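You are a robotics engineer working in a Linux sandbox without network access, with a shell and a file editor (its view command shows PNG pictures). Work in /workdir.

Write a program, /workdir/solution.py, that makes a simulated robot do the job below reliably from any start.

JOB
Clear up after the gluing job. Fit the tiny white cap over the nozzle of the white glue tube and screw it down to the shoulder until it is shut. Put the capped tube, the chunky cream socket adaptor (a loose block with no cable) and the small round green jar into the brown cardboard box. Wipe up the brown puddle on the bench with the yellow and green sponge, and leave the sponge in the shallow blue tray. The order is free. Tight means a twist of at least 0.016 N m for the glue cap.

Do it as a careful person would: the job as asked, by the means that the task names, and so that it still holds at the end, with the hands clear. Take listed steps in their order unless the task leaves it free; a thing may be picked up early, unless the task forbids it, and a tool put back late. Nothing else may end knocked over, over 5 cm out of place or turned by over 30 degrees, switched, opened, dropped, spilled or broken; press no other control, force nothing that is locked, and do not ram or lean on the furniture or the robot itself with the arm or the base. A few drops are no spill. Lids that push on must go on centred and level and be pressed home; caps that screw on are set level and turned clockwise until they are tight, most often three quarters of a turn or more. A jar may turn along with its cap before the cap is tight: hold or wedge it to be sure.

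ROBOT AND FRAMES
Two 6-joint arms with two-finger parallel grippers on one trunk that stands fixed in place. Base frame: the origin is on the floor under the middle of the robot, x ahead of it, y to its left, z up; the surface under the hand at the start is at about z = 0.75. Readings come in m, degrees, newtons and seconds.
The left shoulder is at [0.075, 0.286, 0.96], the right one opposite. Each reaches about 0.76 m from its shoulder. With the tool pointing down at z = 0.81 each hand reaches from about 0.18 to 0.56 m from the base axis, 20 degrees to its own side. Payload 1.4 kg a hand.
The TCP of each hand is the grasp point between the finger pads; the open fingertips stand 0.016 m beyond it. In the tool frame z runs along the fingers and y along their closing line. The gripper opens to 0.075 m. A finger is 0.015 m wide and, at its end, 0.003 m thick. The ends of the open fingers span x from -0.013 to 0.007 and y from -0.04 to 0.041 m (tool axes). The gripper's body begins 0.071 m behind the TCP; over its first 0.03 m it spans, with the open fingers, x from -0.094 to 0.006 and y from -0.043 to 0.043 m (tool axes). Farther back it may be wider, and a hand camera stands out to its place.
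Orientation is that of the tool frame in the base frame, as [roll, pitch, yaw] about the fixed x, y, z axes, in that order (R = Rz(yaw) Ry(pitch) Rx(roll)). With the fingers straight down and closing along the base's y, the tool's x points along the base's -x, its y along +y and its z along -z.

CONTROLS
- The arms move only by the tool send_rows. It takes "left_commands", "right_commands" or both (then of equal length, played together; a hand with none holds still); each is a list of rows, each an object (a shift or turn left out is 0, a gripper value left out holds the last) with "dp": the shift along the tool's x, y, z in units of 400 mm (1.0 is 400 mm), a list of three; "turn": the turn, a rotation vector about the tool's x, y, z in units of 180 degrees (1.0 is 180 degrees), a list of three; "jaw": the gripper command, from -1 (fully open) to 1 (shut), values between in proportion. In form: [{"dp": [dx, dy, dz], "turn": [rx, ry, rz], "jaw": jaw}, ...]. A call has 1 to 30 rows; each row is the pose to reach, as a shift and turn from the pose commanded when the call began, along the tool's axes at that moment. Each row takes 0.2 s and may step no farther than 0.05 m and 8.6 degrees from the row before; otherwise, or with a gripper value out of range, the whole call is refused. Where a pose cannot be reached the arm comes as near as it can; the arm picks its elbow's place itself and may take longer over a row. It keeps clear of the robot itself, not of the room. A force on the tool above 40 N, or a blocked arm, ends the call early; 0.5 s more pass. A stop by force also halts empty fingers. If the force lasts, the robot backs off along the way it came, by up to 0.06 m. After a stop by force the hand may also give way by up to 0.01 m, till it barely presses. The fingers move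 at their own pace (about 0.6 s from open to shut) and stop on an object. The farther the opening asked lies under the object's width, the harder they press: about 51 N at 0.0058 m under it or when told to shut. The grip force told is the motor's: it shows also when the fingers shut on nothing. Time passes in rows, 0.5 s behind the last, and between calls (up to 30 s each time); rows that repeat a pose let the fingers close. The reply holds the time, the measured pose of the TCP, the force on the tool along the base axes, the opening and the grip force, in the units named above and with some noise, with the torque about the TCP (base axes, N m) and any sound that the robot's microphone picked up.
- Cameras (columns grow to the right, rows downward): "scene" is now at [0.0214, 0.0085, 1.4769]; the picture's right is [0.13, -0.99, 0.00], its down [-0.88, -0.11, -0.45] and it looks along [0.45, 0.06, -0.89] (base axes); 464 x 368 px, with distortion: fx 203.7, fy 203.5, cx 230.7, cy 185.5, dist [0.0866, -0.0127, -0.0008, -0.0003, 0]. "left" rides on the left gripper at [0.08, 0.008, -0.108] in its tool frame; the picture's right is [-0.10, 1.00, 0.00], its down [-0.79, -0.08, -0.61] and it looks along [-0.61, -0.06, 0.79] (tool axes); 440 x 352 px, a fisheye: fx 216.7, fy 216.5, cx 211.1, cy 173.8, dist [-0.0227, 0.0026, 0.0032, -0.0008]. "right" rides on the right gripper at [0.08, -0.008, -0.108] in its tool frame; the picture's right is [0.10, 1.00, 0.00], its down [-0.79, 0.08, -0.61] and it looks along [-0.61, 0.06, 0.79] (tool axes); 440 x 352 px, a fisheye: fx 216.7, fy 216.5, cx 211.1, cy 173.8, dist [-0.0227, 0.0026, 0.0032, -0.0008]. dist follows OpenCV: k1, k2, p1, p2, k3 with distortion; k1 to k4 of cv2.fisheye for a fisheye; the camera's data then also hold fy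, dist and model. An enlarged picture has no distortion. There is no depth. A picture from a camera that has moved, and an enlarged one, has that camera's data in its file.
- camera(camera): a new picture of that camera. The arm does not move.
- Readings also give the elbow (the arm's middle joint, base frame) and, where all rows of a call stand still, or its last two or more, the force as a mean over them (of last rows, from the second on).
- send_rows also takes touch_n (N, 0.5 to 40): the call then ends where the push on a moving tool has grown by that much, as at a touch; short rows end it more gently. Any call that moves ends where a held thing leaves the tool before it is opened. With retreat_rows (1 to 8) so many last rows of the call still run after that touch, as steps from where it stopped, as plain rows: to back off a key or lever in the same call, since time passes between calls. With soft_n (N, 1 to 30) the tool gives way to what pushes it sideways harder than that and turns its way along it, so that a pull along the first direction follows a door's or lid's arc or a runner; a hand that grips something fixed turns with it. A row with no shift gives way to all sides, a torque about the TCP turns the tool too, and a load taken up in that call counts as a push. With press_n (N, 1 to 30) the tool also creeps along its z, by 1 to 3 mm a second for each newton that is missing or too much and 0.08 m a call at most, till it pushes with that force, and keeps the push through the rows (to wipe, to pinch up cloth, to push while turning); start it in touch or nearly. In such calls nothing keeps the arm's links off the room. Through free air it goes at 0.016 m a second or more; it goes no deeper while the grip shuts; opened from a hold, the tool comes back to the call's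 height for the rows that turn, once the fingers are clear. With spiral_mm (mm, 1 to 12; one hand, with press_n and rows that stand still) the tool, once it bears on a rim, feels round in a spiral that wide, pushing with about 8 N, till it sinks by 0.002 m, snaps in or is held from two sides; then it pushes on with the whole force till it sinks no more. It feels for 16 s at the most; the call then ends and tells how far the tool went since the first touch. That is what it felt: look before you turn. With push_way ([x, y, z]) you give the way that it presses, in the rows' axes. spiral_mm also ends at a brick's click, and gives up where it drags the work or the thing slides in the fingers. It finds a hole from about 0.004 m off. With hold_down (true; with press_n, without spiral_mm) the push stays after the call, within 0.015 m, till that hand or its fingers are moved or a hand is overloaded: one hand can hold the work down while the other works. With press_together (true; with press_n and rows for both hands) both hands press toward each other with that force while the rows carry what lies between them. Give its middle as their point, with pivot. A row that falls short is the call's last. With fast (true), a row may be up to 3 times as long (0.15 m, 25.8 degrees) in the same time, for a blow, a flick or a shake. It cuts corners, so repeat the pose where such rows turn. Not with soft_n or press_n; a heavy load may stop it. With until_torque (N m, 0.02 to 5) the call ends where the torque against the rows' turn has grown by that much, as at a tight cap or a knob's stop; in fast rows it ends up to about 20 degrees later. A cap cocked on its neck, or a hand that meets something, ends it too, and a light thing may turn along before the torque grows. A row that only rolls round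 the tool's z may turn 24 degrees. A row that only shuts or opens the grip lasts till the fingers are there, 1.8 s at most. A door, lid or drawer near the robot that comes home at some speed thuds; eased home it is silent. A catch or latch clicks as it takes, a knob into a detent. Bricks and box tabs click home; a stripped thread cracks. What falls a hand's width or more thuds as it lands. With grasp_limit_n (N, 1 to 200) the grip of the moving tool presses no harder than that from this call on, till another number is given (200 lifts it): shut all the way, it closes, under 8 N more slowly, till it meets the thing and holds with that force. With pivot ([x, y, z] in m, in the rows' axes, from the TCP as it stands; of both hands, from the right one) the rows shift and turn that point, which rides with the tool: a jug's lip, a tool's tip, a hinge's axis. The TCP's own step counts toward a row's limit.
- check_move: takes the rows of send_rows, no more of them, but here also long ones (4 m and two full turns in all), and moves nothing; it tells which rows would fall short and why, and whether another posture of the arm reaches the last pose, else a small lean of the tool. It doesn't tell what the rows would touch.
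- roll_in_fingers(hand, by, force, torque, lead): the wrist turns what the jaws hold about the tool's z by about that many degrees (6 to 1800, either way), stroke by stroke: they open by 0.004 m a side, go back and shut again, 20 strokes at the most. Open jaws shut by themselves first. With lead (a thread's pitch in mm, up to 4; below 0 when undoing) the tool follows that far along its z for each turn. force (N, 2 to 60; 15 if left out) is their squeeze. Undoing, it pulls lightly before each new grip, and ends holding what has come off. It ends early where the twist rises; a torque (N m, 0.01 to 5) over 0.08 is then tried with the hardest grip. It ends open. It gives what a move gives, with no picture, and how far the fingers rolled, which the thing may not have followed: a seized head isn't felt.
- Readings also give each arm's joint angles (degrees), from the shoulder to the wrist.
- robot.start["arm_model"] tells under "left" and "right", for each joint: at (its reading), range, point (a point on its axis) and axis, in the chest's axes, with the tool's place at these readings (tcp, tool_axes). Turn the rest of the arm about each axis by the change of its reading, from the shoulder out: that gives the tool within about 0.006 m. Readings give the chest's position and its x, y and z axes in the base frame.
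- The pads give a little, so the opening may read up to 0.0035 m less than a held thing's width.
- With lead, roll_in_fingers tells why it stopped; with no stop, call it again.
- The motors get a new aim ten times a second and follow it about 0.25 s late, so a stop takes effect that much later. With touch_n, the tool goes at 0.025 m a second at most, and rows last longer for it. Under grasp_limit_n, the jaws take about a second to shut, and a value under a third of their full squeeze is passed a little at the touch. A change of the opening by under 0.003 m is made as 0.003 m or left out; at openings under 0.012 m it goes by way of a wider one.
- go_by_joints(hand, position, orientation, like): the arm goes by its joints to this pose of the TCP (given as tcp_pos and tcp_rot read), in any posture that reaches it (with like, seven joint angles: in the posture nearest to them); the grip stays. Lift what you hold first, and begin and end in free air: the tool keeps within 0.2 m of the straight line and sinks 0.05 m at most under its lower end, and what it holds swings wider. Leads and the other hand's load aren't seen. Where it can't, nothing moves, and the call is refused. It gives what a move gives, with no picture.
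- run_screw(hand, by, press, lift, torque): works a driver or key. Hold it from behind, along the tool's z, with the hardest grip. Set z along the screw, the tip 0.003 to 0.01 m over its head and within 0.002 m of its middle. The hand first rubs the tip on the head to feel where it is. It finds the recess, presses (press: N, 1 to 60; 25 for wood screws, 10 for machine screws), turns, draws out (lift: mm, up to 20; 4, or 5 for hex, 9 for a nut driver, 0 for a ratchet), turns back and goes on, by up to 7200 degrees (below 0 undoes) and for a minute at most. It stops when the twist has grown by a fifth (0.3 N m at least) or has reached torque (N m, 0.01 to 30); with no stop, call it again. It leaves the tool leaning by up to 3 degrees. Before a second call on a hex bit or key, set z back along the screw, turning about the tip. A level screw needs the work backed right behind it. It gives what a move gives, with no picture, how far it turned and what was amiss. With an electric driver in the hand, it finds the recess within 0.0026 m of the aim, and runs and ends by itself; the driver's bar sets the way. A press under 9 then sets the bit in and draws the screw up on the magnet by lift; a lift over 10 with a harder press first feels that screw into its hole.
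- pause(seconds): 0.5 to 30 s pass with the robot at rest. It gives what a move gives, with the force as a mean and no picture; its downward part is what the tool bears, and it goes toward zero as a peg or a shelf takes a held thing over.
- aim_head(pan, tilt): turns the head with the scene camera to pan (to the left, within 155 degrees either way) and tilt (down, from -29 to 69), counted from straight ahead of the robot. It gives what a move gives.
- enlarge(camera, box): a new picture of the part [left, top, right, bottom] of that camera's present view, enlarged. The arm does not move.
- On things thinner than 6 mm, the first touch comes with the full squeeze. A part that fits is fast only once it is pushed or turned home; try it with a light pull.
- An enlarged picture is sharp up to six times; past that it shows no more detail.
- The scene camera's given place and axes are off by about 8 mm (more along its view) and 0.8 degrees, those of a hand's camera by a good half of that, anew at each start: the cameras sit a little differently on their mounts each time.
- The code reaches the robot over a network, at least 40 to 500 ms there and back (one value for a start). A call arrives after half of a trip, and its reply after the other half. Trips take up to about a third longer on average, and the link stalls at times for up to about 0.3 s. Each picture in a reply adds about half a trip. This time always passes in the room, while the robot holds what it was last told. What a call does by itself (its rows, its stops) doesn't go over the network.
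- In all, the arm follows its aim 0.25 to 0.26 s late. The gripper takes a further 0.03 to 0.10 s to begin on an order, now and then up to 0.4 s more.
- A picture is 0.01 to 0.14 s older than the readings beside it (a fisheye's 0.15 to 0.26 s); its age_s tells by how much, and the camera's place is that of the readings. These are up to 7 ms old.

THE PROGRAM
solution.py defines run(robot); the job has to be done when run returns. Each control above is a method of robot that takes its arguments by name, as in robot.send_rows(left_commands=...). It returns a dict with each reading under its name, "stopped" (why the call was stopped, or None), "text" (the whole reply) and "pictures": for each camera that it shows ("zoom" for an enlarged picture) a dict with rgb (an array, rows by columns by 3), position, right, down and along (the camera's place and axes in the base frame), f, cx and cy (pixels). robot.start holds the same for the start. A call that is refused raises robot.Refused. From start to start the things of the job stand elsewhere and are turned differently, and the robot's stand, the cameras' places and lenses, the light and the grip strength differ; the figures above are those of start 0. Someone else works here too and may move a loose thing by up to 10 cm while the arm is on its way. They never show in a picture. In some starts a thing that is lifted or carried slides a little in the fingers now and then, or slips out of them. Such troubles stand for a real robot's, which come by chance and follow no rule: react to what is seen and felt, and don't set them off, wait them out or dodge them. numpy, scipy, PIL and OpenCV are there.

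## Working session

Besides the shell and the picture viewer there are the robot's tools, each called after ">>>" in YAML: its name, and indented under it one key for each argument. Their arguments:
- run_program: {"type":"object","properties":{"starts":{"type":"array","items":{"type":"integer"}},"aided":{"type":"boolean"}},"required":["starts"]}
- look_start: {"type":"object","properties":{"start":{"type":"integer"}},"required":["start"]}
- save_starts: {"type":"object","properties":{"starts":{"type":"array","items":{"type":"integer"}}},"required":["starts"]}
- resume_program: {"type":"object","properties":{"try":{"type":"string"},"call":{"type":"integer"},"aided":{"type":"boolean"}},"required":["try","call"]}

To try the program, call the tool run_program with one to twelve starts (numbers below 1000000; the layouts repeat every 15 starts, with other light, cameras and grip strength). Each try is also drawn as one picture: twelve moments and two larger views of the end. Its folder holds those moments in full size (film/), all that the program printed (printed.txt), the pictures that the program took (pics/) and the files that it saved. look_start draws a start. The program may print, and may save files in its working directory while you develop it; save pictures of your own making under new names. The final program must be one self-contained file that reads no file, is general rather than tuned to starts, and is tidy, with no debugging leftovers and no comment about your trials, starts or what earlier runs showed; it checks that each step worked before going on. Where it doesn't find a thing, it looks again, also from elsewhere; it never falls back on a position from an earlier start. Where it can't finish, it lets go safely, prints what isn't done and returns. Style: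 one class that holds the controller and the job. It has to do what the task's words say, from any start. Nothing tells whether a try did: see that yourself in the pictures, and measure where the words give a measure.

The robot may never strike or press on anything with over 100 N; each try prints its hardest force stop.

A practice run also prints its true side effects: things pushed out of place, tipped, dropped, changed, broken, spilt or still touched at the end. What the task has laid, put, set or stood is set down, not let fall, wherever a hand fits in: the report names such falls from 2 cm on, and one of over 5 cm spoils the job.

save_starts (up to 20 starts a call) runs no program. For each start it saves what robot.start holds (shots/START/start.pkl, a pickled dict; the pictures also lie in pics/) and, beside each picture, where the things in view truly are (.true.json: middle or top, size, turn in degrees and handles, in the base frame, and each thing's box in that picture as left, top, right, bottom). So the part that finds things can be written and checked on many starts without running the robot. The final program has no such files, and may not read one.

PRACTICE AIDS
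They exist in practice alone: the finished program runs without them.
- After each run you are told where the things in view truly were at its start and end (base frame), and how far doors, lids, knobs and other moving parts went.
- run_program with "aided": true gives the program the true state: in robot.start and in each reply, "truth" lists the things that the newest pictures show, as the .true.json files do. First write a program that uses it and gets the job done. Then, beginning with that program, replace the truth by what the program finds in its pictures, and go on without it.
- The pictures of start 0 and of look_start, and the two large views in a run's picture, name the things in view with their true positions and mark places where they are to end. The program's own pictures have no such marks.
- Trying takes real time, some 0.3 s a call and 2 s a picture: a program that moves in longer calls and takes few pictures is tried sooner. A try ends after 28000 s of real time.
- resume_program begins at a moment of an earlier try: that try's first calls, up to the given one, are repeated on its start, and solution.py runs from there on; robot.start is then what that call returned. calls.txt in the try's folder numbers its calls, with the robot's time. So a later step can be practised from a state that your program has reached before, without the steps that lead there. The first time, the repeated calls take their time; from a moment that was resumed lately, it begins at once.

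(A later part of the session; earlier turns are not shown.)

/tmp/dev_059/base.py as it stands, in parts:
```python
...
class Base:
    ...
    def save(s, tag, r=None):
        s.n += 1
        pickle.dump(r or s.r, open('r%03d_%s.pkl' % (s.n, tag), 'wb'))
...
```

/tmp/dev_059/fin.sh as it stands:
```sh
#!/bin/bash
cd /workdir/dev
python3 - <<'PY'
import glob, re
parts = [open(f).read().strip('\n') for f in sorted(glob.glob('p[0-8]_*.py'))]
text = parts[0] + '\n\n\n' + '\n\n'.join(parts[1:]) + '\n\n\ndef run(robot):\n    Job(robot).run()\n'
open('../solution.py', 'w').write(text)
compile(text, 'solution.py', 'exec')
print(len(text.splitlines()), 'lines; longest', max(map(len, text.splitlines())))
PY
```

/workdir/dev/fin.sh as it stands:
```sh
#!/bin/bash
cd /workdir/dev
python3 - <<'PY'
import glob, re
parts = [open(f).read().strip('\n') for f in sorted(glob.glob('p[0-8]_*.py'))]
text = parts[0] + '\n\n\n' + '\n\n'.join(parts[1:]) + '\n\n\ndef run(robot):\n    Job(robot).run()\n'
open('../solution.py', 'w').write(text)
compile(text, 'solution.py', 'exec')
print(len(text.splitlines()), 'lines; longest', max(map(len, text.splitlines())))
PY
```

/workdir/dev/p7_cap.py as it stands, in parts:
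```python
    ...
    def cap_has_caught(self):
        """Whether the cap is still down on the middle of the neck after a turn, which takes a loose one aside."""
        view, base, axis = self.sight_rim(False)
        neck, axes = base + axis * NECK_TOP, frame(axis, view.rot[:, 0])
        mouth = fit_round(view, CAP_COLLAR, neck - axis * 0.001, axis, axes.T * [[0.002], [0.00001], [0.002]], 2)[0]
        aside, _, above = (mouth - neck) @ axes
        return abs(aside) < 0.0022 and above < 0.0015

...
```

```bash
cd /workdir/dev; sed -i 's/return abs(aside) < 0.0022 and above < 0.0015/return abs(aside) < 0.0015 and above < 0.0005/' p7_cap.py; ./fin.sh; cp /workdir/solution.py /tmp/final_068.py; rm -rf /tmp/dev_068; cp -r /workdir/dev /tmp/dev_068 2>/dev/null; wc /workdir/solution.py; cat p8_run.py; grep -n "print(\|open(\|pickle\|truth" /workdir/solution.py
```

```text
1629 lines; longest 120
 1629 10953 89005 /workdir/solution.py

    # ---- the job

    def chores(self):
        """What is still to do, in order, with the things that each needs and the chore that it has to wait for."""
        wiping, capping, packing = 'wipe up the puddle', 'cap the tube', 'put the %s into the box'
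        on_top = 'tube' in self.things and self.things['tube'].pos[2] > BENCH + 0.02
        waits, chores = {'tube': capping, 'adaptor': packing % 'tube' if on_top else None}, []
        if self.knows('puddle') or not self.wiped:
            chores.append(Chore(wiping, ('puddle', 'sponge', 'tray'), self.wipe, None))
        if not self.inside('sponge', 'tray'):
            chores.append(Chore('leave the sponge in the tray', ('sponge', 'tray'), self.put_sponge_away, wiping))
        if not self.tight:
            chores.append(Chore(capping, ('tube',), self.close_tube, None))
        return chores + [Chore(packing % name, (name, 'box'), partial(self.pack, name), waits.get(name))
                         for name in CARGO if name not in self.packed]

    def next_chore(self):
        """The first chore that is neither waiting nor given up; one that keeps failing lets the others go first."""
        todo = {chore.wording: chore for chore in self.chores() if self.attempts[chore.wording] < MOST_ATTEMPTS}
        ready = [chore for chore in todo.values() if chore.after not in todo]
        return min(ready, key=lambda chore: self.failures[chore.wording] // 2, default=None)

    def attempt(self, chore):
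        self.attempts[chore.wording] += 1
        self.daring = 11 if self.failures[chore.wording] < 2 else 30
        for name in chore.needs:
            self.seek(name)
            if not self.knows(name):
                raise RuntimeError('the %s is not found' % name)
        if chore.wording in [other.wording for other in self.chores()]:
            chore.step()

    def seek(self, name):
        """Looks with the hands' cameras, from several places, for what the head has not seen."""
        for hand, side in (('right', -0.12), ('right', -0.36), ('left', 0.12), ('left', 0.36)):
            if self.knows(name):
                break
            if not self.sightings[hand]:
                self.calibrate(hand)
            spot = np.array([0.44, side, BENCH])
            self.travel(hand, spot + UP * 0.17, frame(-UP, (0, side, 0)), FULL_OPENING)
            view = self.look(hand, spot)
            if name == 'puddle':
                self.find_puddle(view)
            elif name == 'cap':
                image, seen = top_view(view)
                plan = overhead(image, view.pos)
                self.find_cap(plan, (depth_in(seen > covered(plan, self.things)) > 0.012) & (self.room > 0.006))
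            elif thing := locate(view, name):
                self.things[name] = thing
                if name in CARGO:
                    self.note_packing(name)
            if self.knows(name) or abs(side) > 0.3:
                self.park(hand)

    def set_aside(self, hand):
        load = self.load[hand]
        if load and self.width(hand) > GRIPS[load.name].least / 2:
            self.lift(hand)
            self.put_on_bench(hand, self.bench_places(load.name, load.home))

    def let_go(self):
        """Sets down what the hands still hold, and takes them clear."""
        self.call('pause', seconds=1)
        for hand in reversed(HANDS):
            for step in (self.set_aside, self.lift, self.park):
                try:
                    step(hand)
                except self.troubles as trouble:
                    print('Setback:', trouble)
                self.load[hand] = None
            self.things.pop('upright', None)

    def run(self):
        while self.failures[None] < 4:
            chore = None
            try:
                self.survey()
                if not self.gauged:
                    self.gauge('right')
                elif chore := self.next_chore():
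                    self.attempt(chore)
                else:
                    break
            except self.troubles as trouble:
                print('Setback:', trouble)
                self.failures[chore and chore.wording] += 1
                self.let_go()
        for chore in self.chores():
            print('Not done:', chore.wording)
471:def footprint(name):
836:        points = (thing.pos + footprint(name) @ turn(UP, thing.yaw).T - around.pos) @ turn(UP, around.yaw)
978:            body = np.r_[body, (footprint(load.name) - UP * (slack(load.name) - 0.012) - load.pos) @ load.rot]
1077:        points = pos[:, None] + turned(footprint(name), turn(UP, yaw)) + UP * 0.008
1282:        points = loop[:, :, None] + turned(footprint('sponge'), level)[:, None] + UP * 0.008
1336:        tail = spots[:, None] + turned((footprint('tube') - load.pos) @ load.rot, rots)
1605:                    print('Setback:', trouble)
1621:                print('Setback:', trouble)
1625:            print('Not done:', chore.wording)
```

>>> run_program:
  starts: [94,95,96,97,98,99,100,101,102,103,104,105]

```text
start 94: the program ran to its end; ended at 648 s after 354 calls; force stops 0; side effects: none; picture: runs/068_start94/film.png
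truly, at the start (base frame, m): screen glue tube middle [0.5, -0.108, 0.796], turned 89.0 degrees; box for repaired phones middle [0.427, 0.25, 0.78], turned -78.0 degrees; cream socket adaptor middle [0.5, -0.114, 0.769], turned 90.0 degrees; flux jar middle [0.52, 0.02, 0.762], turned 90.0 degrees; sponge middle [0.41, -0.3, 0.766]; parts tray top [0.409, -0.42, 0.751], turned 15.0 degrees; parts tray middle [0.409, -0.42, 0.759], turned 17.0 degrees; green flux lid middle [0.52, 0.02, 0.771], turned 90.0 degrees; hot air heat knob middle [0.569, -0.452, 0.808], turned to -0.0 degrees (shut -120.0, open 120.0); yellow screwdriver middle [0.613, -0.228, 0.756], turned 87.0 degrees; hot air station plug middle [0.61, 0.15, 0.783], turned 90.0 degrees; red screwdriver middle [0.636, -0.238, 0.756], turned 98.0 degrees; hot air station flex middle [0.613, -0.082, 0.757]; hot air station middle [0.645, -0.466, 0.817], turned -90.0 degrees; charging hub plug middle [0.61, 0.247, 0.783], turned 90.0 degrees
truly, at the end (base frame, m): screen glue tube middle [0.402, 0.29, 0.761], turned -169.0 degrees; box for repaired phones middle [0.427, 0.25, 0.78], turned -78.0 degrees; cream socket adaptor middle [0.409, 0.21, 0.772], turned -169.0 degrees; flux jar middle [0.476, 0.256, 0.765], turned -129.0 degrees; sponge middle [0.408, -0.418, 0.768]; parts tray top [0.409, -0.42, 0.751], turned 15.0 degrees; parts tray middle [0.409, -0.42, 0.759], turned 17.0 degrees; glue cap middle [0.462, 0.303, 0.769], turned -124.0 degrees; green flux lid middle [0.476, 0.256, 0.774], turned -129.0 degrees; hot air heat knob middle [0.569, -0.452, 0.808], turned to -0.0 degrees (shut -120.0, open 120.0); soldering station plug middle [0.61, 0.441, 0.783], turned 90.0 degrees; black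 phone charger middle [0.61, 0.344, 0.792], turned 90.0 degrees
truly, parts that move: hot air heat knob turns from -120 (shut) to 120 (open) degrees: -0 at the start, -0 to -0 on the way, -0 at the end; hot air switch turns from 12 (shut) to -12 (open) degrees: 12 at the start, 12 to 12 on the way, 12 at the end; soldering station switch turns from 12 (shut) to -12 (open) degrees: 12 at the start, 12 to 12 on the way, 12 at the end

start 95: the program ran to its end; ended at 529 s after 339 calls; force stops 0; side effects: none; picture: runs/068_start95/film.png
truly, at the start (base frame, m): screen glue tube middle [0.5, -0.058, 0.796], turned 89.0 degrees; box for repaired phones middle [0.391, 0.372, 0.78], turned 174.0 degrees; cream socket adaptor middle [0.5, -0.064, 0.769], turned 90.0 degrees; flux jar middle [0.52, 0.07, 0.762], turned 90.0 degrees; sponge middle [0.353, -0.268, 0.766]; parts tray top [0.476, -0.4, 0.751], turned -28.0 degrees; green flux lid middle [0.52, 0.07, 0.771], turned 90.0 degrees; parts tray middle [0.476, -0.4, 0.759], turned -26.0 degrees; yellow screwdriver middle [0.613, -0.178, 0.756], turned 87.0 degrees; hot air heat knob middle [0.569, -0.402, 0.808], turned to -0.0 degrees (shut -120.0, open 120.0); hot air station flex middle [0.613, -0.032, 0.757]; hot air station plug middle [0.61, 0.2, 0.783], turned 90.0 degrees; red screwdriver middle [0.636, -0.188, 0.756], turned 98.0 degrees; grey phone battery middle [0.645, 0.05, 0.753], turned 172.0 degrees
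truly, at the end (base frame, m): screen glue tube middle [0.433, 0.357, 0.761], turned -96.0 degrees; box for repaired phones middle [0.391, 0.372, 0.78], turned 174.0 degrees; cream socket adaptor middle [0.348, 0.348, 0.772], turned -95.0 degrees; flux jar middle [0.344, 0.434, 0.765], turned -68.0 degrees; sponge middle [0.475, -0.401, 0.768]; parts tray top [0.476, -0.4, 0.751], turned -28.0 degrees; green flux lid middle [0.344, 0.434, 0.774], turned -68.0 degrees; glue cap middle [0.438, 0.418, 0.769], turned 176.0 degrees; parts tray middle [0.476, -0.4, 0.759], turned -26.0 degrees; hot air heat knob middle [0.569, -0.402, 0.808], turned to -0.0 degrees (shut -120.0, open 120.0); soldering station plug middle [0.61, 0.491, 0.783], turned 90.0 degrees; black phone charger middle [0.61, 0.394, 0.792], turned 90.0 degrees
truly, parts that move: hot air heat knob turns from -120 (shut) to 120 (open) degrees: -0 at the start, -0 to -0 on the way, -0 at the end; hot air switch turns from 12 (shut) to -12 (open) degrees: 12 at the start, 12 to 12 on the way, 12 at the end; iron heat knob turns from -120 (shut) to 120 (open) degrees: 0 at the start, 0 to 0 on the way, 0 at the end

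start 96: the program ran to its end; ended at 527 s after 313 calls; force stops 0; side effects: none; picture: runs/068_start96/film.png
truly, at the start (base frame, m): screen glue tube middle [0.5, -0.058, 0.796], turned 89.0 degrees; box for repaired phones middle [0.424, 0.316, 0.78], turned -51.0 degrees; cream socket adaptor middle [0.5, -0.064, 0.769], turned 90.0 degrees; flux jar middle [0.52, 0.07, 0.762], turned 90.0 degrees; sponge middle [0.408, -0.378, 0.766]; parts tray top [0.506, -0.236, 0.751], turned -173.0 degrees; parts tray middle [0.506, -0.236, 0.759], turned -171.0 degrees; green flux lid middle [0.52, 0.07, 0.771], turned 90.0 degrees; yellow screwdriver middle [0.613, -0.178, 0.756], turned 87.0 degrees; hot air heat knob middle [0.569, -0.402, 0.808], turned to -0.0 degrees (shut -120.0, open 120.0); hot air station flex middle [0.613, -0.032, 0.757]; red screwdriver middle [0.636, -0.188, 0.756], turned 98.0 degrees; hot air station plug middle [0.61, 0.2, 0.783], turned 90.0 degrees
truly, at the end (base frame, m): screen glue tube middle [0.442, 0.275, 0.761], turned -142.0 degrees; box for repaired phones middle [0.424, 0.316, 0.78], turned -51.0 degrees; cream socket adaptor middle [0.411, 0.361, 0.772], turned 129.0 degrees; flux jar middle [0.361, 0.314, 0.765], turned -119.0 degrees; sponge middle [0.502, -0.238, 0.768]; parts tray top [0.506, -0.236, 0.751], turned -173.0 degrees; green flux lid middle [0.361, 0.314, 0.774], turned -119.0 degrees; soldering station plug middle [0.61, 0.491, 0.783], turned 90.0 degrees; black phone charger middle [0.61, 0.394, 0.792], turned 90.0 degrees
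truly, parts that move: hot air heat knob turns from -120 (shut) to 120 (open) degrees: -0 at the start, -0 to -0 on the way, -0 at the end; hot air switch turns from 12 (shut) to -12 (open) degrees: 12 at the start, 12 to 12 on the way, 12 at the end; soldering station switch turns from 12 (shut) to -12 (open) degrees: 12 at the start, 12 to 12 on the way, 12 at the end

start 97: the program ran to its end; ended at 647 s after 329 calls; force stops 0; side effects: none; picture: runs/068_start97/film.png
truly, at the start (base frame, m): screen glue tube middle [0.5, -0.058, 0.796], turned 89.0 degrees; box for repaired phones middle [0.402, 0.26, 0.78], turned 54.0 degrees; cream socket adaptor middle [0.5, -0.064, 0.769], turned 90.0 degrees; flux jar middle [0.52, 0.07, 0.762], turned 90.0 degrees; sponge middle [0.381, -0.374, 0.766]; parts tray top [0.512, -0.261, 0.751], turned 88.0 degrees; green flux lid middle [0.52, 0.07, 0.771], turned 90.0 degrees; parts tray middle [0.512, -0.261, 0.759], turned 90.0 degrees; yellow screwdriver middle [0.613, -0.178, 0.756], turned 87.0 degrees; hot air heat knob middle [0.569, -0.402, 0.808], turned to -0.0 degrees (shut -120.0, open 120.0); hot air station plug middle [0.61, 0.2, 0.783], turned 90.0 degrees; hot air station flex middle [0.613, -0.032, 0.757]; red screwdriver middle [0.636, -0.188, 0.756], turned 98.0 degrees
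truly, at the end (base frame, m): screen glue tube middle [0.417, 0.303, 0.761], turned 143.0 degrees; box for repaired phones middle [0.402, 0.259, 0.78], turned 54.0 degrees; cream socket adaptor middle [0.362, 0.249, 0.772], turned 149.0 degrees; flux jar middle [0.404, 0.182, 0.765], turned 101.0 degrees; sponge middle [0.514, -0.259, 0.768]; parts tray top [0.512, -0.261, 0.751], turned 88.0 degrees; glue cap middle [0.466, 0.267, 0.769], turned 54.0 degrees; green flux lid middle [0.404, 0.182, 0.774], turned 101.0 degrees; hot air heat knob middle [0.569, -0.402, 0.808], turned to -0.0 degrees (shut -120.0, open 120.0); soldering station plug middle [0.61, 0.491, 0.783], turned 90.0 degrees; black phone charger middle [0.61, 0.394, 0.792], turned 90.0 degrees
truly, parts that move: hot air heat knob turns from -120 (shut) to 120 (open) degrees: -0 at the start, -0 to -0 on the way, -0 at the end; hot air switch turns from 12 (shut) to -12 (open) degrees: 12 at the start, 12 to 12 on the way, 12 at the end

start 98: the program ran to its end; ended at 811 s after 385 calls; force stops 0; side effects: none; picture: runs/068_start98/film.png
truly, at the start (base frame, m): screen glue tube middle [0.5, -0.109, 0.796], turned 89.0 degrees; box for repaired phones middle [0.413, 0.293, 0.78], turned -27.0 degrees; cream socket adaptor middle [0.5, -0.114, 0.769], turned 90.0 degrees; flux jar middle [0.52, 0.02, 0.762], turned 90.0 degrees; sponge middle [0.379, -0.367, 0.766]; parts tray top [0.479, -0.441, 0.751], turned -102.0 degrees; green flux lid middle [0.52, 0.02, 0.771], turned 90.0 degrees; parts tray middle [0.479, -0.441, 0.759], turned -100.0 degrees; yellow screwdriver middle [0.613, -0.228, 0.756], turned 87.0 degrees; hot air heat knob middle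 [0.569, -0.452, 0.808], turned to -0.0 degrees (shut -120.0, open 120.0); red screwdriver middle [0.636, -0.238, 0.756], turned 98.0 degrees; hot air station flex middle [0.613, -0.082, 0.757]; hot air switch middle [0.574, -0.495, 0.807], turned to 12.0 degrees (shut 12.0, open -12.0); hot air station plug middle [0.61, 0.15, 0.783], turned 90.0 degrees; hot air station middle [0.645, -0.466, 0.817], turned -90.0 degrees; charging hub plug middle [0.61, 0.247, 0.783], turned 90.0 degrees
truly, at the end (base frame, m): screen glue tube middle [0.366, 0.3, 0.761], turned -120.0 degrees; box for repaired phones middle [0.413, 0.293, 0.78], turned -27.0 degrees; cream socket adaptor middle [0.463, 0.302, 0.772], turned 152.0 degrees; flux jar middle [0.435, 0.241, 0.765], turned 87.0 degrees; sponge middle [0.48, -0.448, 0.768]; parts tray top [0.479, -0.443, 0.751], turned -102.0 degrees; glue cap middle [0.396, 0.353, 0.769], turned -172.0 degrees; parts tray middle [0.479, -0.443, 0.759], turned -100.0 degrees; green flux lid middle [0.435, 0.241, 0.774], turned 87.0 degrees; hot air heat knob middle [0.569, -0.452, 0.808], turned to -0.0 degrees (shut -120.0, open 120.0); soldering station plug middle [0.61, 0.441, 0.783], turned 90.0 degrees; black phone charger middle [0.61, 0.344, 0.792], turned 90.0 degrees
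truly, parts that move: hot air heat knob turns from -120 (shut) to 120 (open) degrees: -0 at the start, -0 to -0 on the way, -0 at the end; hot air switch turns from 12 (shut) to -12 (open) degrees: 12 at the start, 12 to 12 on the way, 12 at the end; soldering station switch turns from 12 (shut) to -12 (open) degrees: 12 at the start, 12 to 12 on the way, 12 at the end; iron heat knob turns from -120 (shut) to 120 (open) degrees: 0 at the start, 0 to 0 on the way, 0 at the end
Setback: the left hand stopped: stopped in row 15 (left hand): the held thing left the tool; the commanded pose is now the measured one
Setback: the adaptor is not where it was

start 99: the program ran to its end; ended at 594 s after 350 calls; force stops 0; side effects: none; picture: runs/068_start99/film.png
truly, at the start (base frame, m): screen glue tube middle [0.55, -0.059, 0.796], turned 89.0 degrees; box for repaired phones middle [0.496, 0.306, 0.78], turned -8.0 degrees; cream socket adaptor middle [0.55, -0.064, 0.769], turned 90.0 degrees; flux jar middle [0.57, 0.07, 0.762], turned 90.0 degrees; sponge middle [0.455, -0.369, 0.766]; parts tray top [0.57, -0.29, 0.751], turned 88.0 degrees; parts tray middle [0.57, -0.29, 0.759], turned 90.0 degrees; green flux lid middle [0.57, 0.07, 0.771], turned 90.0 degrees; hot air heat knob middle [0.619, -0.402, 0.808], turned to -0.0 degrees (shut -120.0, open 120.0); yellow screwdriver middle [0.663, -0.178, 0.756], turned 87.0 degrees; red screwdriver middle [0.686, -0.188, 0.756], turned 98.0 degrees
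truly, at the end (base frame, m): screen glue tube middle [0.454, 0.326, 0.761], turned 83.0 degrees; box for repaired phones middle [0.496, 0.306, 0.78], turned -8.0 degrees; cream socket adaptor middle [0.534, 0.326, 0.772], turned 82.0 degrees; flux jar middle [0.522, 0.256, 0.765], turned -168.0 degrees; sponge middle [0.569, -0.294, 0.768]; parts tray top [0.568, -0.29, 0.751], turned 88.0 degrees; glue cap middle [0.446, 0.266, 0.769], turned -7.0 degrees; green flux lid middle [0.522, 0.256, 0.774], turned -168.0 degrees
truly, parts that move: hot air heat knob turns from -120 (shut) to 120 (open) degrees: -0 at the start, -0 to -0 on the way, -0 at the end; hot air switch turns from 12 (shut) to -12 (open) degrees: 12 at the start, 12 to 12 on the way, 12 at the end; iron heat knob turns from -120 (shut) to 120 (open) degrees: 0 at the start, 0 to 0 on the way, 0 at the end

start 100: the program ran to its end; ended at 564 s after 337 calls; force stops 0; side effects: none; picture: runs/068_start100/film.png
truly, at the start (base frame, m): screen glue tube middle [0.5, -0.059, 0.796], turned 89.0 degrees; box for repaired phones middle [0.465, 0.361, 0.78], turned 94.0 degrees; cream socket adaptor middle [0.5, -0.064, 0.769], turned 90.0 degrees; flux jar middle [0.52, 0.07, 0.762], turned 90.0 degrees; sponge middle [0.413, -0.347, 0.766]; parts tray top [0.52, -0.29, 0.751], turned 88.0 degrees; parts tray middle [0.52, -0.29, 0.759], turned 90.0 degrees; green flux lid middle [0.52, 0.07, 0.771], turned 90.0 degrees; hot air heat knob middle [0.569, -0.402, 0.808], turned to -0.0 degrees (shut -120.0, open 120.0); yellow screwdriver middle [0.613, -0.178, 0.756], turned 87.0 degrees; red screwdriver middle [0.636, -0.188, 0.756], turned 98.0 degrees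; hot air station middle [0.645, -0.416, 0.817], turned -90.0 degrees; hot air station flex middle [0.613, -0.032, 0.757]; hot air station plug middle [0.61, 0.2, 0.783], turned 90.0 degrees; hot air handpiece middle [0.684, -0.338, 0.795], turned -180.0 degrees
truly, at the end (base frame, m): screen glue tube middle [0.418, 0.495, 0.761], turned -176.0 degrees; box for repaired phones middle [0.438, 0.453, 0.78], turned 95.0 degrees; cream socket adaptor middle [0.415, 0.418, 0.772], turned -175.0 degrees; flux jar middle [0.485, 0.405, 0.765], turned 144.0 degrees; sponge middle [0.518, -0.285, 0.768]; parts tray top [0.52, -0.289, 0.751], turned 88.0 degrees; glue cap middle [0.479, 0.5, 0.769], turned -89.0 degrees; green flux lid middle [0.485, 0.405, 0.774], turned 144.0 degrees; hot air heat knob middle [0.569, -0.402, 0.808], turned to -0.0 degrees (shut -120.0, open 120.0); parts tray middle [0.52, -0.289, 0.759], turned 90.0 degrees; soldering station plug middle [0.61, 0.491, 0.783], turned 90.0 degrees; black phone charger middle [0.61, 0.394, 0.792], turned 90.0 degrees
truly, parts that move: hot air heat knob turns from -120 (shut) to 120 (open) degrees: -0 at the start, -0 to -0 on the way, -0 at the end; hot air switch turns from 12 (shut) to -12 (open) degrees: 12 at the start, 12 to 12 on the way, 12 at the end; iron heat knob turns from -120 (shut) to 120 (open) degrees: 0 at the start, 0 to 0 on the way, 0 at the end; soldering station switch turns from 12 (shut) to -12 (open) degrees: 12 at the start, 12 to 12 on the way, 12 at the end

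start 101: the program ran to its end; ended at 557 s after 305 calls; force stops 0; side effects: none; picture: runs/068_start101/film.png
truly, at the start (base frame, m): screen glue tube middle [0.45, -0.058, 0.796], turned 89.0 degrees; box for repaired phones middle [0.386, 0.238, 0.78], turned -121.0 degrees; cream socket adaptor middle [0.45, -0.064, 0.769], turned 90.0 degrees; flux jar middle [0.47, 0.07, 0.762], turned 90.0 degrees; sponge middle [0.289, -0.311, 0.766]; parts tray top [0.429, -0.399, 0.751], turned 58.0 degrees; green flux lid middle [0.47, 0.07, 0.771], turned 90.0 degrees; parts tray middle [0.429, -0.399, 0.759], turned 60.0 degrees; yellow screwdriver middle [0.563, -0.178, 0.756], turned 87.0 degrees; hot air heat knob middle [0.519, -0.402, 0.808], turned to -0.0 degrees (shut -120.0, open 120.0); hot air station flex middle [0.563, -0.032, 0.757]; red screwdriver middle [0.586, -0.188, 0.756], turned 98.0 degrees; hot air station plug middle [0.56, 0.2, 0.783], turned 90.0 degrees; hot air switch middle [0.524, -0.445, 0.807], turned to 12.0 degrees (shut 12.0, open -12.0); grey phone battery middle [0.595, 0.05, 0.753], turned 172.0 degrees; hot air station middle [0.595, -0.416, 0.817], turned -90.0 degrees
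truly, at the end (base frame, m): screen glue tube middle [0.397, 0.282, 0.761], turned 148.0 degrees; box for repaired phones middle [0.386, 0.238, 0.78], turned -121.0 degrees; cream socket adaptor middle [0.34, 0.213, 0.772], turned -121.0 degrees; flux jar middle [0.394, 0.18, 0.765], turned 38.0 degrees; sponge middle [0.428, -0.396, 0.768]; parts tray top [0.429, -0.399, 0.751], turned 58.0 degrees; parts tray middle [0.429, -0.399, 0.759], turned 60.0 degrees; hot air heat knob middle [0.519, -0.402, 0.808], turned to -0.0 degrees (shut -120.0, open 120.0); glue cap middle [0.449, 0.25, 0.769], turned 72.0 degrees; soldering station plug middle [0.56, 0.491, 0.783], turned 90.0 degrees; black phone charger middle [0.56, 0.394, 0.792], turned 90.0 degrees; green flux lid middle [0.394, 0.18, 0.774], turned 38.0 degrees; hot air station middle [0.595, -0.416, 0.817], turned -90.0 degrees; charging hub plug middle [0.56, 0.297, 0.783], turned 90.0 degrees
truly, parts that move: hot air heat knob turns from -120 (shut) to 120 (open) degrees: -0 at the start, -0 to -0 on the way, -0 at the end; hot air switch turns from 12 (shut) to -12 (open) degrees: 12 at the start, 12 to 12 on the way, 12 at the end; soldering station switch turns from 12 (shut) to -12 (open) degrees: 12 at the start, 12 to 12 on the way, 12 at the end

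start 102: the program ran to its end; ended at 570 s after 335 calls; force stops 0; side effects: none; picture: runs/068_start102/film.png
truly, at the start (base frame, m): screen glue tube middle [0.45, -0.109, 0.796], turned 89.0 degrees; box for repaired phones middle [0.344, 0.188, 0.78], turned 70.0 degrees; cream socket adaptor middle [0.45, -0.114, 0.769], turned 90.0 degrees; flux jar middle [0.47, 0.02, 0.762], turned 90.0 degrees; sponge middle [0.337, -0.417, 0.766]; parts tray top [0.47, -0.34, 0.751], turned 88.0 degrees; glue cap middle [0.45, -0.22, 0.76], turned 90.0 degrees; parts tray middle [0.47, -0.34, 0.759], turned 90.0 degrees; black phone charger middle [0.56, 0.344, 0.792], turned 90.0 degrees; soldering station plug middle [0.56, 0.441, 0.783], turned 90.0 degrees; hot air heat knob middle [0.519, -0.452, 0.808], turned to -0.0 degrees (shut -120.0, open 120.0); charging hub plug middle [0.56, 0.247, 0.783], turned 90.0 degrees; yellow screwdriver middle [0.563, -0.228, 0.756], turned 87.0 degrees; hot air switch middle [0.524, -0.495, 0.807], turned to 12.0 degrees (shut 12.0, open -12.0); red screwdriver middle [0.586, -0.238, 0.756], turned 98.0 degrees; green flux lid middle [0.47, 0.02, 0.771], turned 90.0 degrees
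truly, at the end (base frame, m): screen glue tube middle [0.317, 0.15, 0.761], turned 160.0 degrees; box for repaired phones middle [0.348, 0.188, 0.78], turned 71.0 degrees; cream socket adaptor middle [0.325, 0.236, 0.772], turned 155.0 degrees; flux jar middle [0.395, 0.184, 0.765], turned 136.0 degrees; sponge middle [0.469, -0.337, 0.768]; parts tray top [0.47, -0.34, 0.751], turned 88.0 degrees; hot air heat knob middle [0.519, -0.452, 0.808], turned to -0.0 degrees (shut -120.0, open 120.0); parts tray middle [0.47, -0.34, 0.759], turned 90.0 degrees; soldering station plug middle [0.56, 0.441, 0.783], turned 90.0 degrees; green flux lid middle [0.395, 0.184, 0.774], turned 136.0 degrees; black phone charger middle [0.56, 0.344, 0.792], turned 90.0 degrees; hot air station middle [0.595, -0.466, 0.817], turned -90.0 degrees; glue cap middle [0.375, 0.13, 0.769], turned 106.0 degrees; iron heat knob middle [0.557, 0.634, 0.78], turned to 0.0 degrees (shut -120.0, open 120.0); charging hub plug middle [0.56, 0.247, 0.783], turned 90.0 degrees
truly, parts that move: hot air heat knob turns from -120 (shut) to 120 (open) degrees: -0 at the start, -0 to -0 on the way, -0 at the end; hot air switch turns from 12 (shut) to -12 (open) degrees: 12 at the start, 12 to 12 on the way, 12 at the end; iron heat knob turns from -120 (shut) to 120 (open) degrees: 0 at the start, 0 to 0 on the way, 0 at the end; soldering station switch turns from 12 (shut) to -12 (open) degrees: 12 at the start, 12 to 12 on the way, 12 at the end
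Setback: the right hand stopped: stopped in row 10 (right hand): the held thing left the tool; the commanded pose is now the measured one

start 103: the program ran to its end; ended at 634 s after 341 calls; force stops 0; side effects: none; picture: runs/068_start103/film.png
truly, at the start (base frame, m): screen glue tube middle [0.45, -0.059, 0.796], turned 89.0 degrees; box for repaired phones middle [0.372, 0.37, 0.78], turned -16.0 degrees; cream socket adaptor middle [0.45, -0.064, 0.769], turned 90.0 degrees; flux jar middle [0.47, 0.07, 0.762], turned 90.0 degrees; sponge middle [0.386, -0.241, 0.766]; parts tray top [0.419, -0.391, 0.751], turned -45.0 degrees; green flux lid middle [0.47, 0.07, 0.771], turned 90.0 degrees; parts tray middle [0.419, -0.391, 0.759], turned -43.0 degrees; hot air heat knob middle [0.519, -0.402, 0.808], turned to -0.0 degrees (shut -120.0, open 120.0); yellow screwdriver middle [0.563, -0.178, 0.756], turned 87.0 degrees; hot air switch middle [0.524, -0.445, 0.807], turned to 12.0 degrees (shut 12.0, open -12.0); red screwdriver middle [0.586, -0.188, 0.756], turned 98.0 degrees; hot air station middle [0.595, -0.416, 0.817], turned -90.0 degrees; hot air station plug middle [0.56, 0.2, 0.783], turned 90.0 degrees; hot air station flex middle [0.563, -0.032, 0.757]; hot air handpiece middle [0.634, -0.338, 0.795], turned -180.0 degrees
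truly, at the end (base frame, m): screen glue tube middle [0.324, 0.367, 0.761], turned -107.0 degrees; box for repaired phones middle [0.372, 0.37, 0.78], turned -16.0 degrees; cream socket adaptor middle [0.403, 0.387, 0.772], turned 163.0 degrees; flux jar middle [0.395, 0.324, 0.765], turned -104.0 degrees; sponge middle [0.42, -0.393, 0.768]; parts tray top [0.418, -0.391, 0.751], turned -45.0 degrees; glue cap middle [0.341, 0.426, 0.769], turned 176.0 degrees; green flux lid middle [0.395, 0.324, 0.774], turned -104.0 degrees; parts tray middle [0.418, -0.391, 0.759], turned -43.0 degrees; hot air heat knob middle [0.519, -0.402, 0.808], turned to -0.0 degrees (shut -120.0, open 120.0); soldering station plug middle [0.56, 0.491, 0.783], turned 90.0 degrees; black phone charger middle [0.56, 0.394, 0.792], turned 90.0 degrees; hot air station middle [0.595, -0.416, 0.817], turned -90.0 degrees; charging hub plug middle [0.56, 0.297, 0.783], turned 90.0 degrees
truly, parts that move: hot air heat knob turns from -120 (shut) to 120 (open) degrees: -0 at the start, -0 to -0 on the way, -0 at the end; hot air switch turns from 12 (shut) to -12 (open) degrees: 12 at the start, 12 to 12 on the way, 12 at the end; soldering station switch turns from 12 (shut) to -12 (open) degrees: 12 at the start, 12 to 12 on the way, 12 at the end; iron heat knob turns from -120 (shut) to 120 (open) degrees: 0 at the start, 0 to 0 on the way, 0 at the end
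Setback: the right hand stopped: stopped in row 1 (right hand): the held thing left the tool; the commanded pose is now the measured one

start 104: the program ran to its end; ended at 546 s after 308 calls; force stops 0; side effects: none; picture: runs/068_start104/film.png
truly, at the start (base frame, m): screen glue tube middle [0.5, -0.058, 0.796], turned 89.0 degrees; box for repaired phones middle [0.4, 0.259, 0.78], turned 151.0 degrees; cream socket adaptor middle [0.5, -0.064, 0.769], turned 90.0 degrees; flux jar middle [0.52, 0.07, 0.762], turned 90.0 degrees; sponge middle [0.449, -0.264, 0.766]; parts tray top [0.473, -0.403, 0.751], turned 162.0 degrees; green flux lid middle [0.52, 0.07, 0.771], turned 90.0 degrees; parts tray middle [0.473, -0.403, 0.759], turned 164.0 degrees; yellow screwdriver middle [0.613, -0.178, 0.756], turned 87.0 degrees; hot air heat knob middle [0.569, -0.402, 0.808], turned to -0.0 degrees (shut -120.0, open 120.0); hot air station plug middle [0.61, 0.2, 0.783], turned 90.0 degrees; hot air station flex middle [0.613, -0.032, 0.757]; red screwdriver middle [0.636, -0.188, 0.756], turned 98.0 degrees; grey phone battery middle [0.645, 0.05, 0.753], turned 172.0 degrees
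truly, at the end (base frame, m): screen glue tube middle [0.433, 0.228, 0.761], turned -119.0 degrees; box for repaired phones middle [0.4, 0.259, 0.78], turned 151.0 degrees; cream socket adaptor middle [0.371, 0.299, 0.772], turned 151.0 degrees; flux jar middle [0.341, 0.25, 0.765], turned -85.0 degrees; sponge middle [0.474, -0.407, 0.768]; parts tray top [0.474, -0.404, 0.751], turned 162.0 degrees; green flux lid middle [0.341, 0.25, 0.774], turned -85.0 degrees; parts tray middle [0.474, -0.404, 0.759], turned 164.0 degrees; glue cap middle [0.462, 0.281, 0.769], turned -33.0 degrees; hot air heat knob middle [0.569, -0.402, 0.808], turned to -0.0 degrees (shut -120.0, open 120.0); soldering station plug middle [0.61, 0.491, 0.783], turned 90.0 degrees; black phone charger middle [0.61, 0.394, 0.792], turned 90.0 degrees
truly, parts that move: hot air heat knob turns from -120 (shut) to 120 (open) degrees: -0 at the start, -0 to -0 on the way, -0 at the end; hot air switch turns from 12 (shut) to -12 (open) degrees: 12 at the start, 12 to 12 on the way, 12 at the end

start 105: the program ran to its end; ended at 469 s after 304 calls; force stops 0; side effects: none; picture: runs/068_start105/film.png
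truly, at the start (base frame, m): screen glue tube middle [0.5, -0.058, 0.796], turned 89.0 degrees; box for repaired phones middle [0.429, 0.378, 0.78], turned 37.0 degrees; cream socket adaptor middle [0.5, -0.064, 0.769], turned 90.0 degrees; flux jar middle [0.52, 0.07, 0.762], turned 90.0 degrees; sponge middle [0.402, -0.338, 0.766]; parts tray top [0.52, -0.29, 0.751], turned 88.0 degrees; green flux lid middle [0.52, 0.07, 0.771], turned 90.0 degrees; parts tray middle [0.52, -0.29, 0.759], turned 90.0 degrees; yellow screwdriver middle [0.613, -0.178, 0.756], turned 87.0 degrees; hot air heat knob middle [0.569, -0.402, 0.808], turned to -0.0 degrees (shut -120.0, open 120.0); hot air station plug middle [0.61, 0.2, 0.783], turned 90.0 degrees; red screwdriver middle [0.636, -0.188, 0.756], turned 98.0 degrees; hot air station flex middle [0.613, -0.032, 0.757]; grey phone battery middle [0.645, 0.05, 0.753], turned 172.0 degrees
truly, at the end (base frame, m): screen glue tube middle [0.454, 0.417, 0.761], turned 125.0 degrees; box for repaired phones middle [0.429, 0.378, 0.78], turned 37.0 degrees; cream socket adaptor middle [0.378, 0.375, 0.772], turned -144.0 degrees; flux jar middle [0.414, 0.324, 0.765], turned -53.0 degrees; sponge middle [0.52, -0.288, 0.768]; parts tray top [0.52, -0.29, 0.751], turned 88.0 degrees; green flux lid middle [0.414, 0.324, 0.774], turned -53.0 degrees; glue cap middle [0.49, 0.367, 0.769], turned -148.0 degrees; hot air heat knob middle [0.569, -0.402, 0.808], turned to -0.0 degrees (shut -120.0, open 120.0); soldering station plug middle [0.61, 0.491, 0.783], turned 90.0 degrees; black phone charger middle [0.61, 0.394, 0.792], turned 90.0 degrees; parts tray middle [0.52, -0.29, 0.759], turned 90.0 degrees
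truly, parts that move: hot air heat knob turns from -120 (shut) to 120 (open) degrees: -0 at the start, -0 to -0 on the way, -0 at the end; hot air switch turns from 12 (shut) to -12 (open) degrees: 12 at the start, 12 to 12 on the way, 12 at the end; iron heat knob turns from -120 (shut) to 120 (open) degrees: 0 at the start, 0 to 0 on the way, 0 at the end; soldering station switch turns from 12 (shut) to -12 (open) degrees: 12 at the start, 12 to 12 on the way, 12 at the end
```

```bash
cd /workdir; ls runs/068_start96 runs/068_start96/film; python3 -c "
from PIL import Image
import glob
print(Image.open('runs/068_start96/film.png').size)
for f in sorted(glob.glob('runs/068_start96/film/*')): 
    try: print(f, Image.open(f).size)
    except Exception as e: print(f)
"; for s in 94 95 96 97 98 99 100 101 102 103 104 105; do echo "== $s"; cat runs/068_start$s/printed.txt; done
```

```text
runs/068_start96:
calls.txt
film
film.png
pics
printed.txt
solution.py

runs/068_start96/film:
00_0s.png
01_26s.png
02_74s.png
03_92s.png
04_119s.png
05_163s.png
06_218s.png
07_259s.png
08_321s.png
09_377s.png
10_465s.png
11_527s.png
(1280, 1000)
runs/068_start96/film/00_0s.png (640, 400)
runs/068_start96/film/01_26s.png (640, 400)
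runs/068_start96/film/02_74s.png (640, 400)
runs/068_start96/film/03_92s.png (640, 400)
runs/068_start96/film/04_119s.png (640, 400)
runs/068_start96/film/05_163s.png (640, 400)
runs/068_start96/film/06_218s.png (640, 400)
runs/068_start96/film/07_259s.png (640, 400)
runs/068_start96/film/08_321s.png (640, 400)
runs/068_start96/film/09_377s.png (640, 400)
runs/068_start96/film/10_465s.png (640, 400)
runs/068_start96/film/11_527s.png (640, 400)
== 94
== 95
== 96
== 97
== 98
Setback: the left hand stopped: stopped in row 15 (left hand): the held thing left the tool; the commanded pose is now the measured one
Setback: the adaptor is not where it was
== 99
== 100
== 101
== 102
Setback: the right hand stopped: stopped in row 10 (right hand): the held thing left the tool; the commanded pose is now the measured one
== 103
Setback: the right hand stopped: stopped in row 1 (right hand): the held thing left the tool; the commanded pose is now the measured one
== 104
== 105
```

View /workdir/runs/068_start96/film.png

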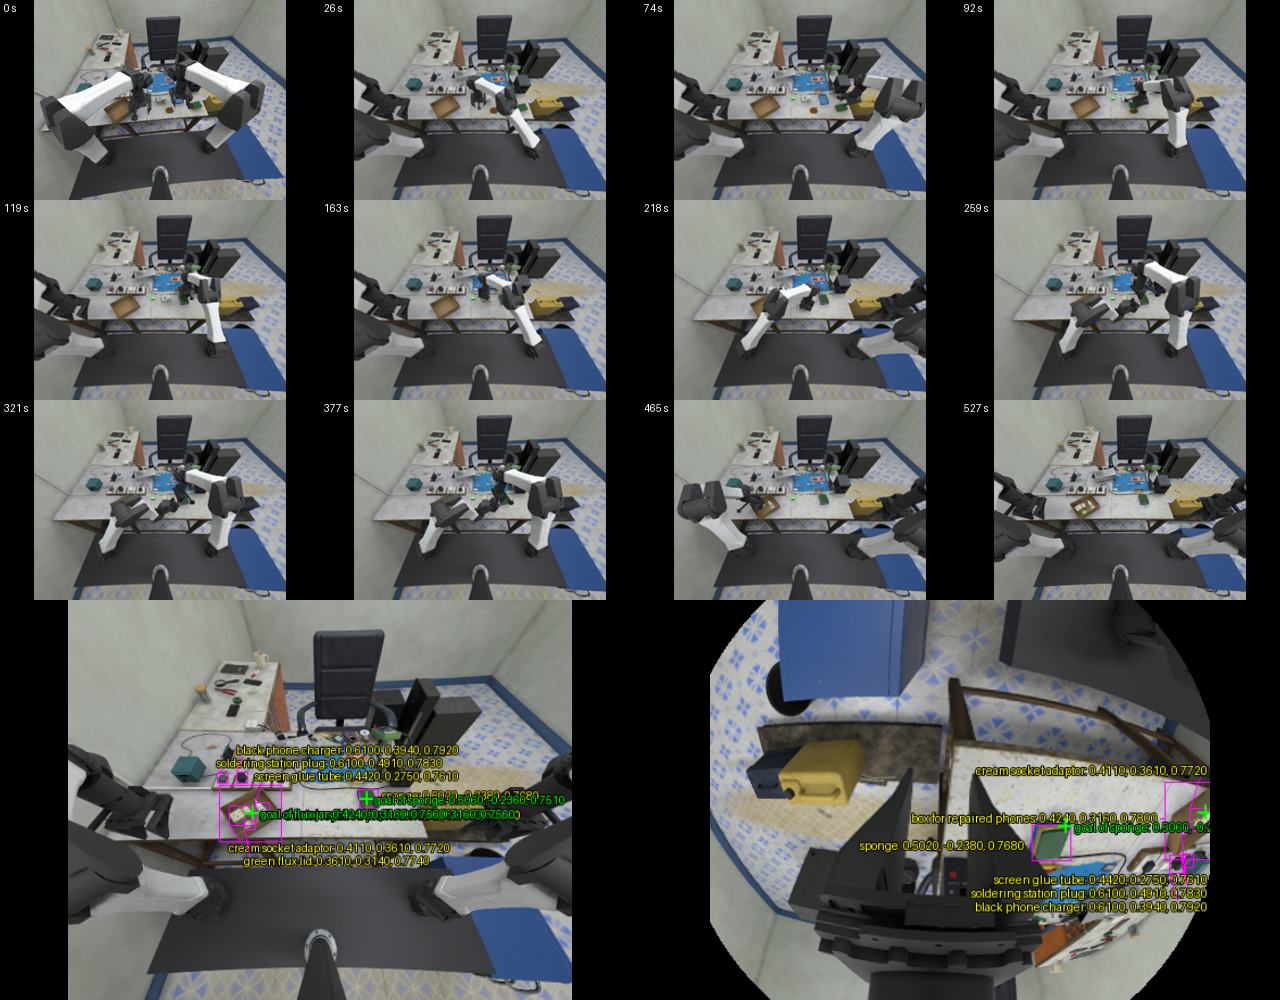

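```bash
cd /workdir; ls runs/068_start96/pics | grep png | tail -12; tail -12 runs/068_start96/calls.txt | cut -c1-200; python3 - <<'E'
from PIL import Image
import glob
for f in sorted(glob.glob('runs/068_start96/pics/*.png'))[-8:]: print(f, Image.open(f).size)
E
```

```text
299_zoom.png
302_zoom.png
310_left.png
319_zoom.png
320_zoom.png
321_zoom.png
326_zoom.png
329_zoom.png
338_left.png
347_zoom.png
348_zoom.png
349_zoom.png
302 512.4 s pause
303 512.6 s camera
304 516.2 s send_rows
305 517.6 s send_rows
306 519.0 s send_rows
307 520.8 s send_rows
308 524.5 s send_rows
309 525.4 s send_rows
310 526.3 s go_by_joints
311 526.5 s enlarge
312 526.9 s enlarge
313 527.2 s enlarge
runs/068_start96/pics/320_zoom.png (464, 374)
runs/068_start96/pics/321_zoom.png (464, 374)
runs/068_start96/pics/326_zoom.png (440, 440)
runs/068_start96/pics/329_zoom.png (440, 440)
runs/068_start96/pics/338_left.png (440, 352)
runs/068_start96/pics/347_zoom.png (464, 374)
runs/068_start96/pics/348_zoom.png (464, 374)
runs/068_start96/pics/349_zoom.png (464, 374)
```

```bash
cd /workdir; python3 - <<'E'
from PIL import Image, ImageDraw
import glob
for k,ss in enumerate(([94,95,96,97],[98,99,100,101],[102,103,104,105])):
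    M=Image.new('RGB',(464*3,374*4))
    for i,s in enumerate(ss):
        fs=sorted(glob.glob(f'runs/068_start{s}/pics/*_zoom.png'))[-3:]
        for j,f in enumerate(fs):
            im=Image.open(f).convert('RGB').resize((464,374)); ImageDraw.Draw(im).text((4,4),f'{s} {f.split("/")[-1]}',fill=(255,0,0))
            M.paste(im,(464*j,374*i))
    M.save(f'/tmp/end068_{k}.png')
E
```

```text
(no output)
```

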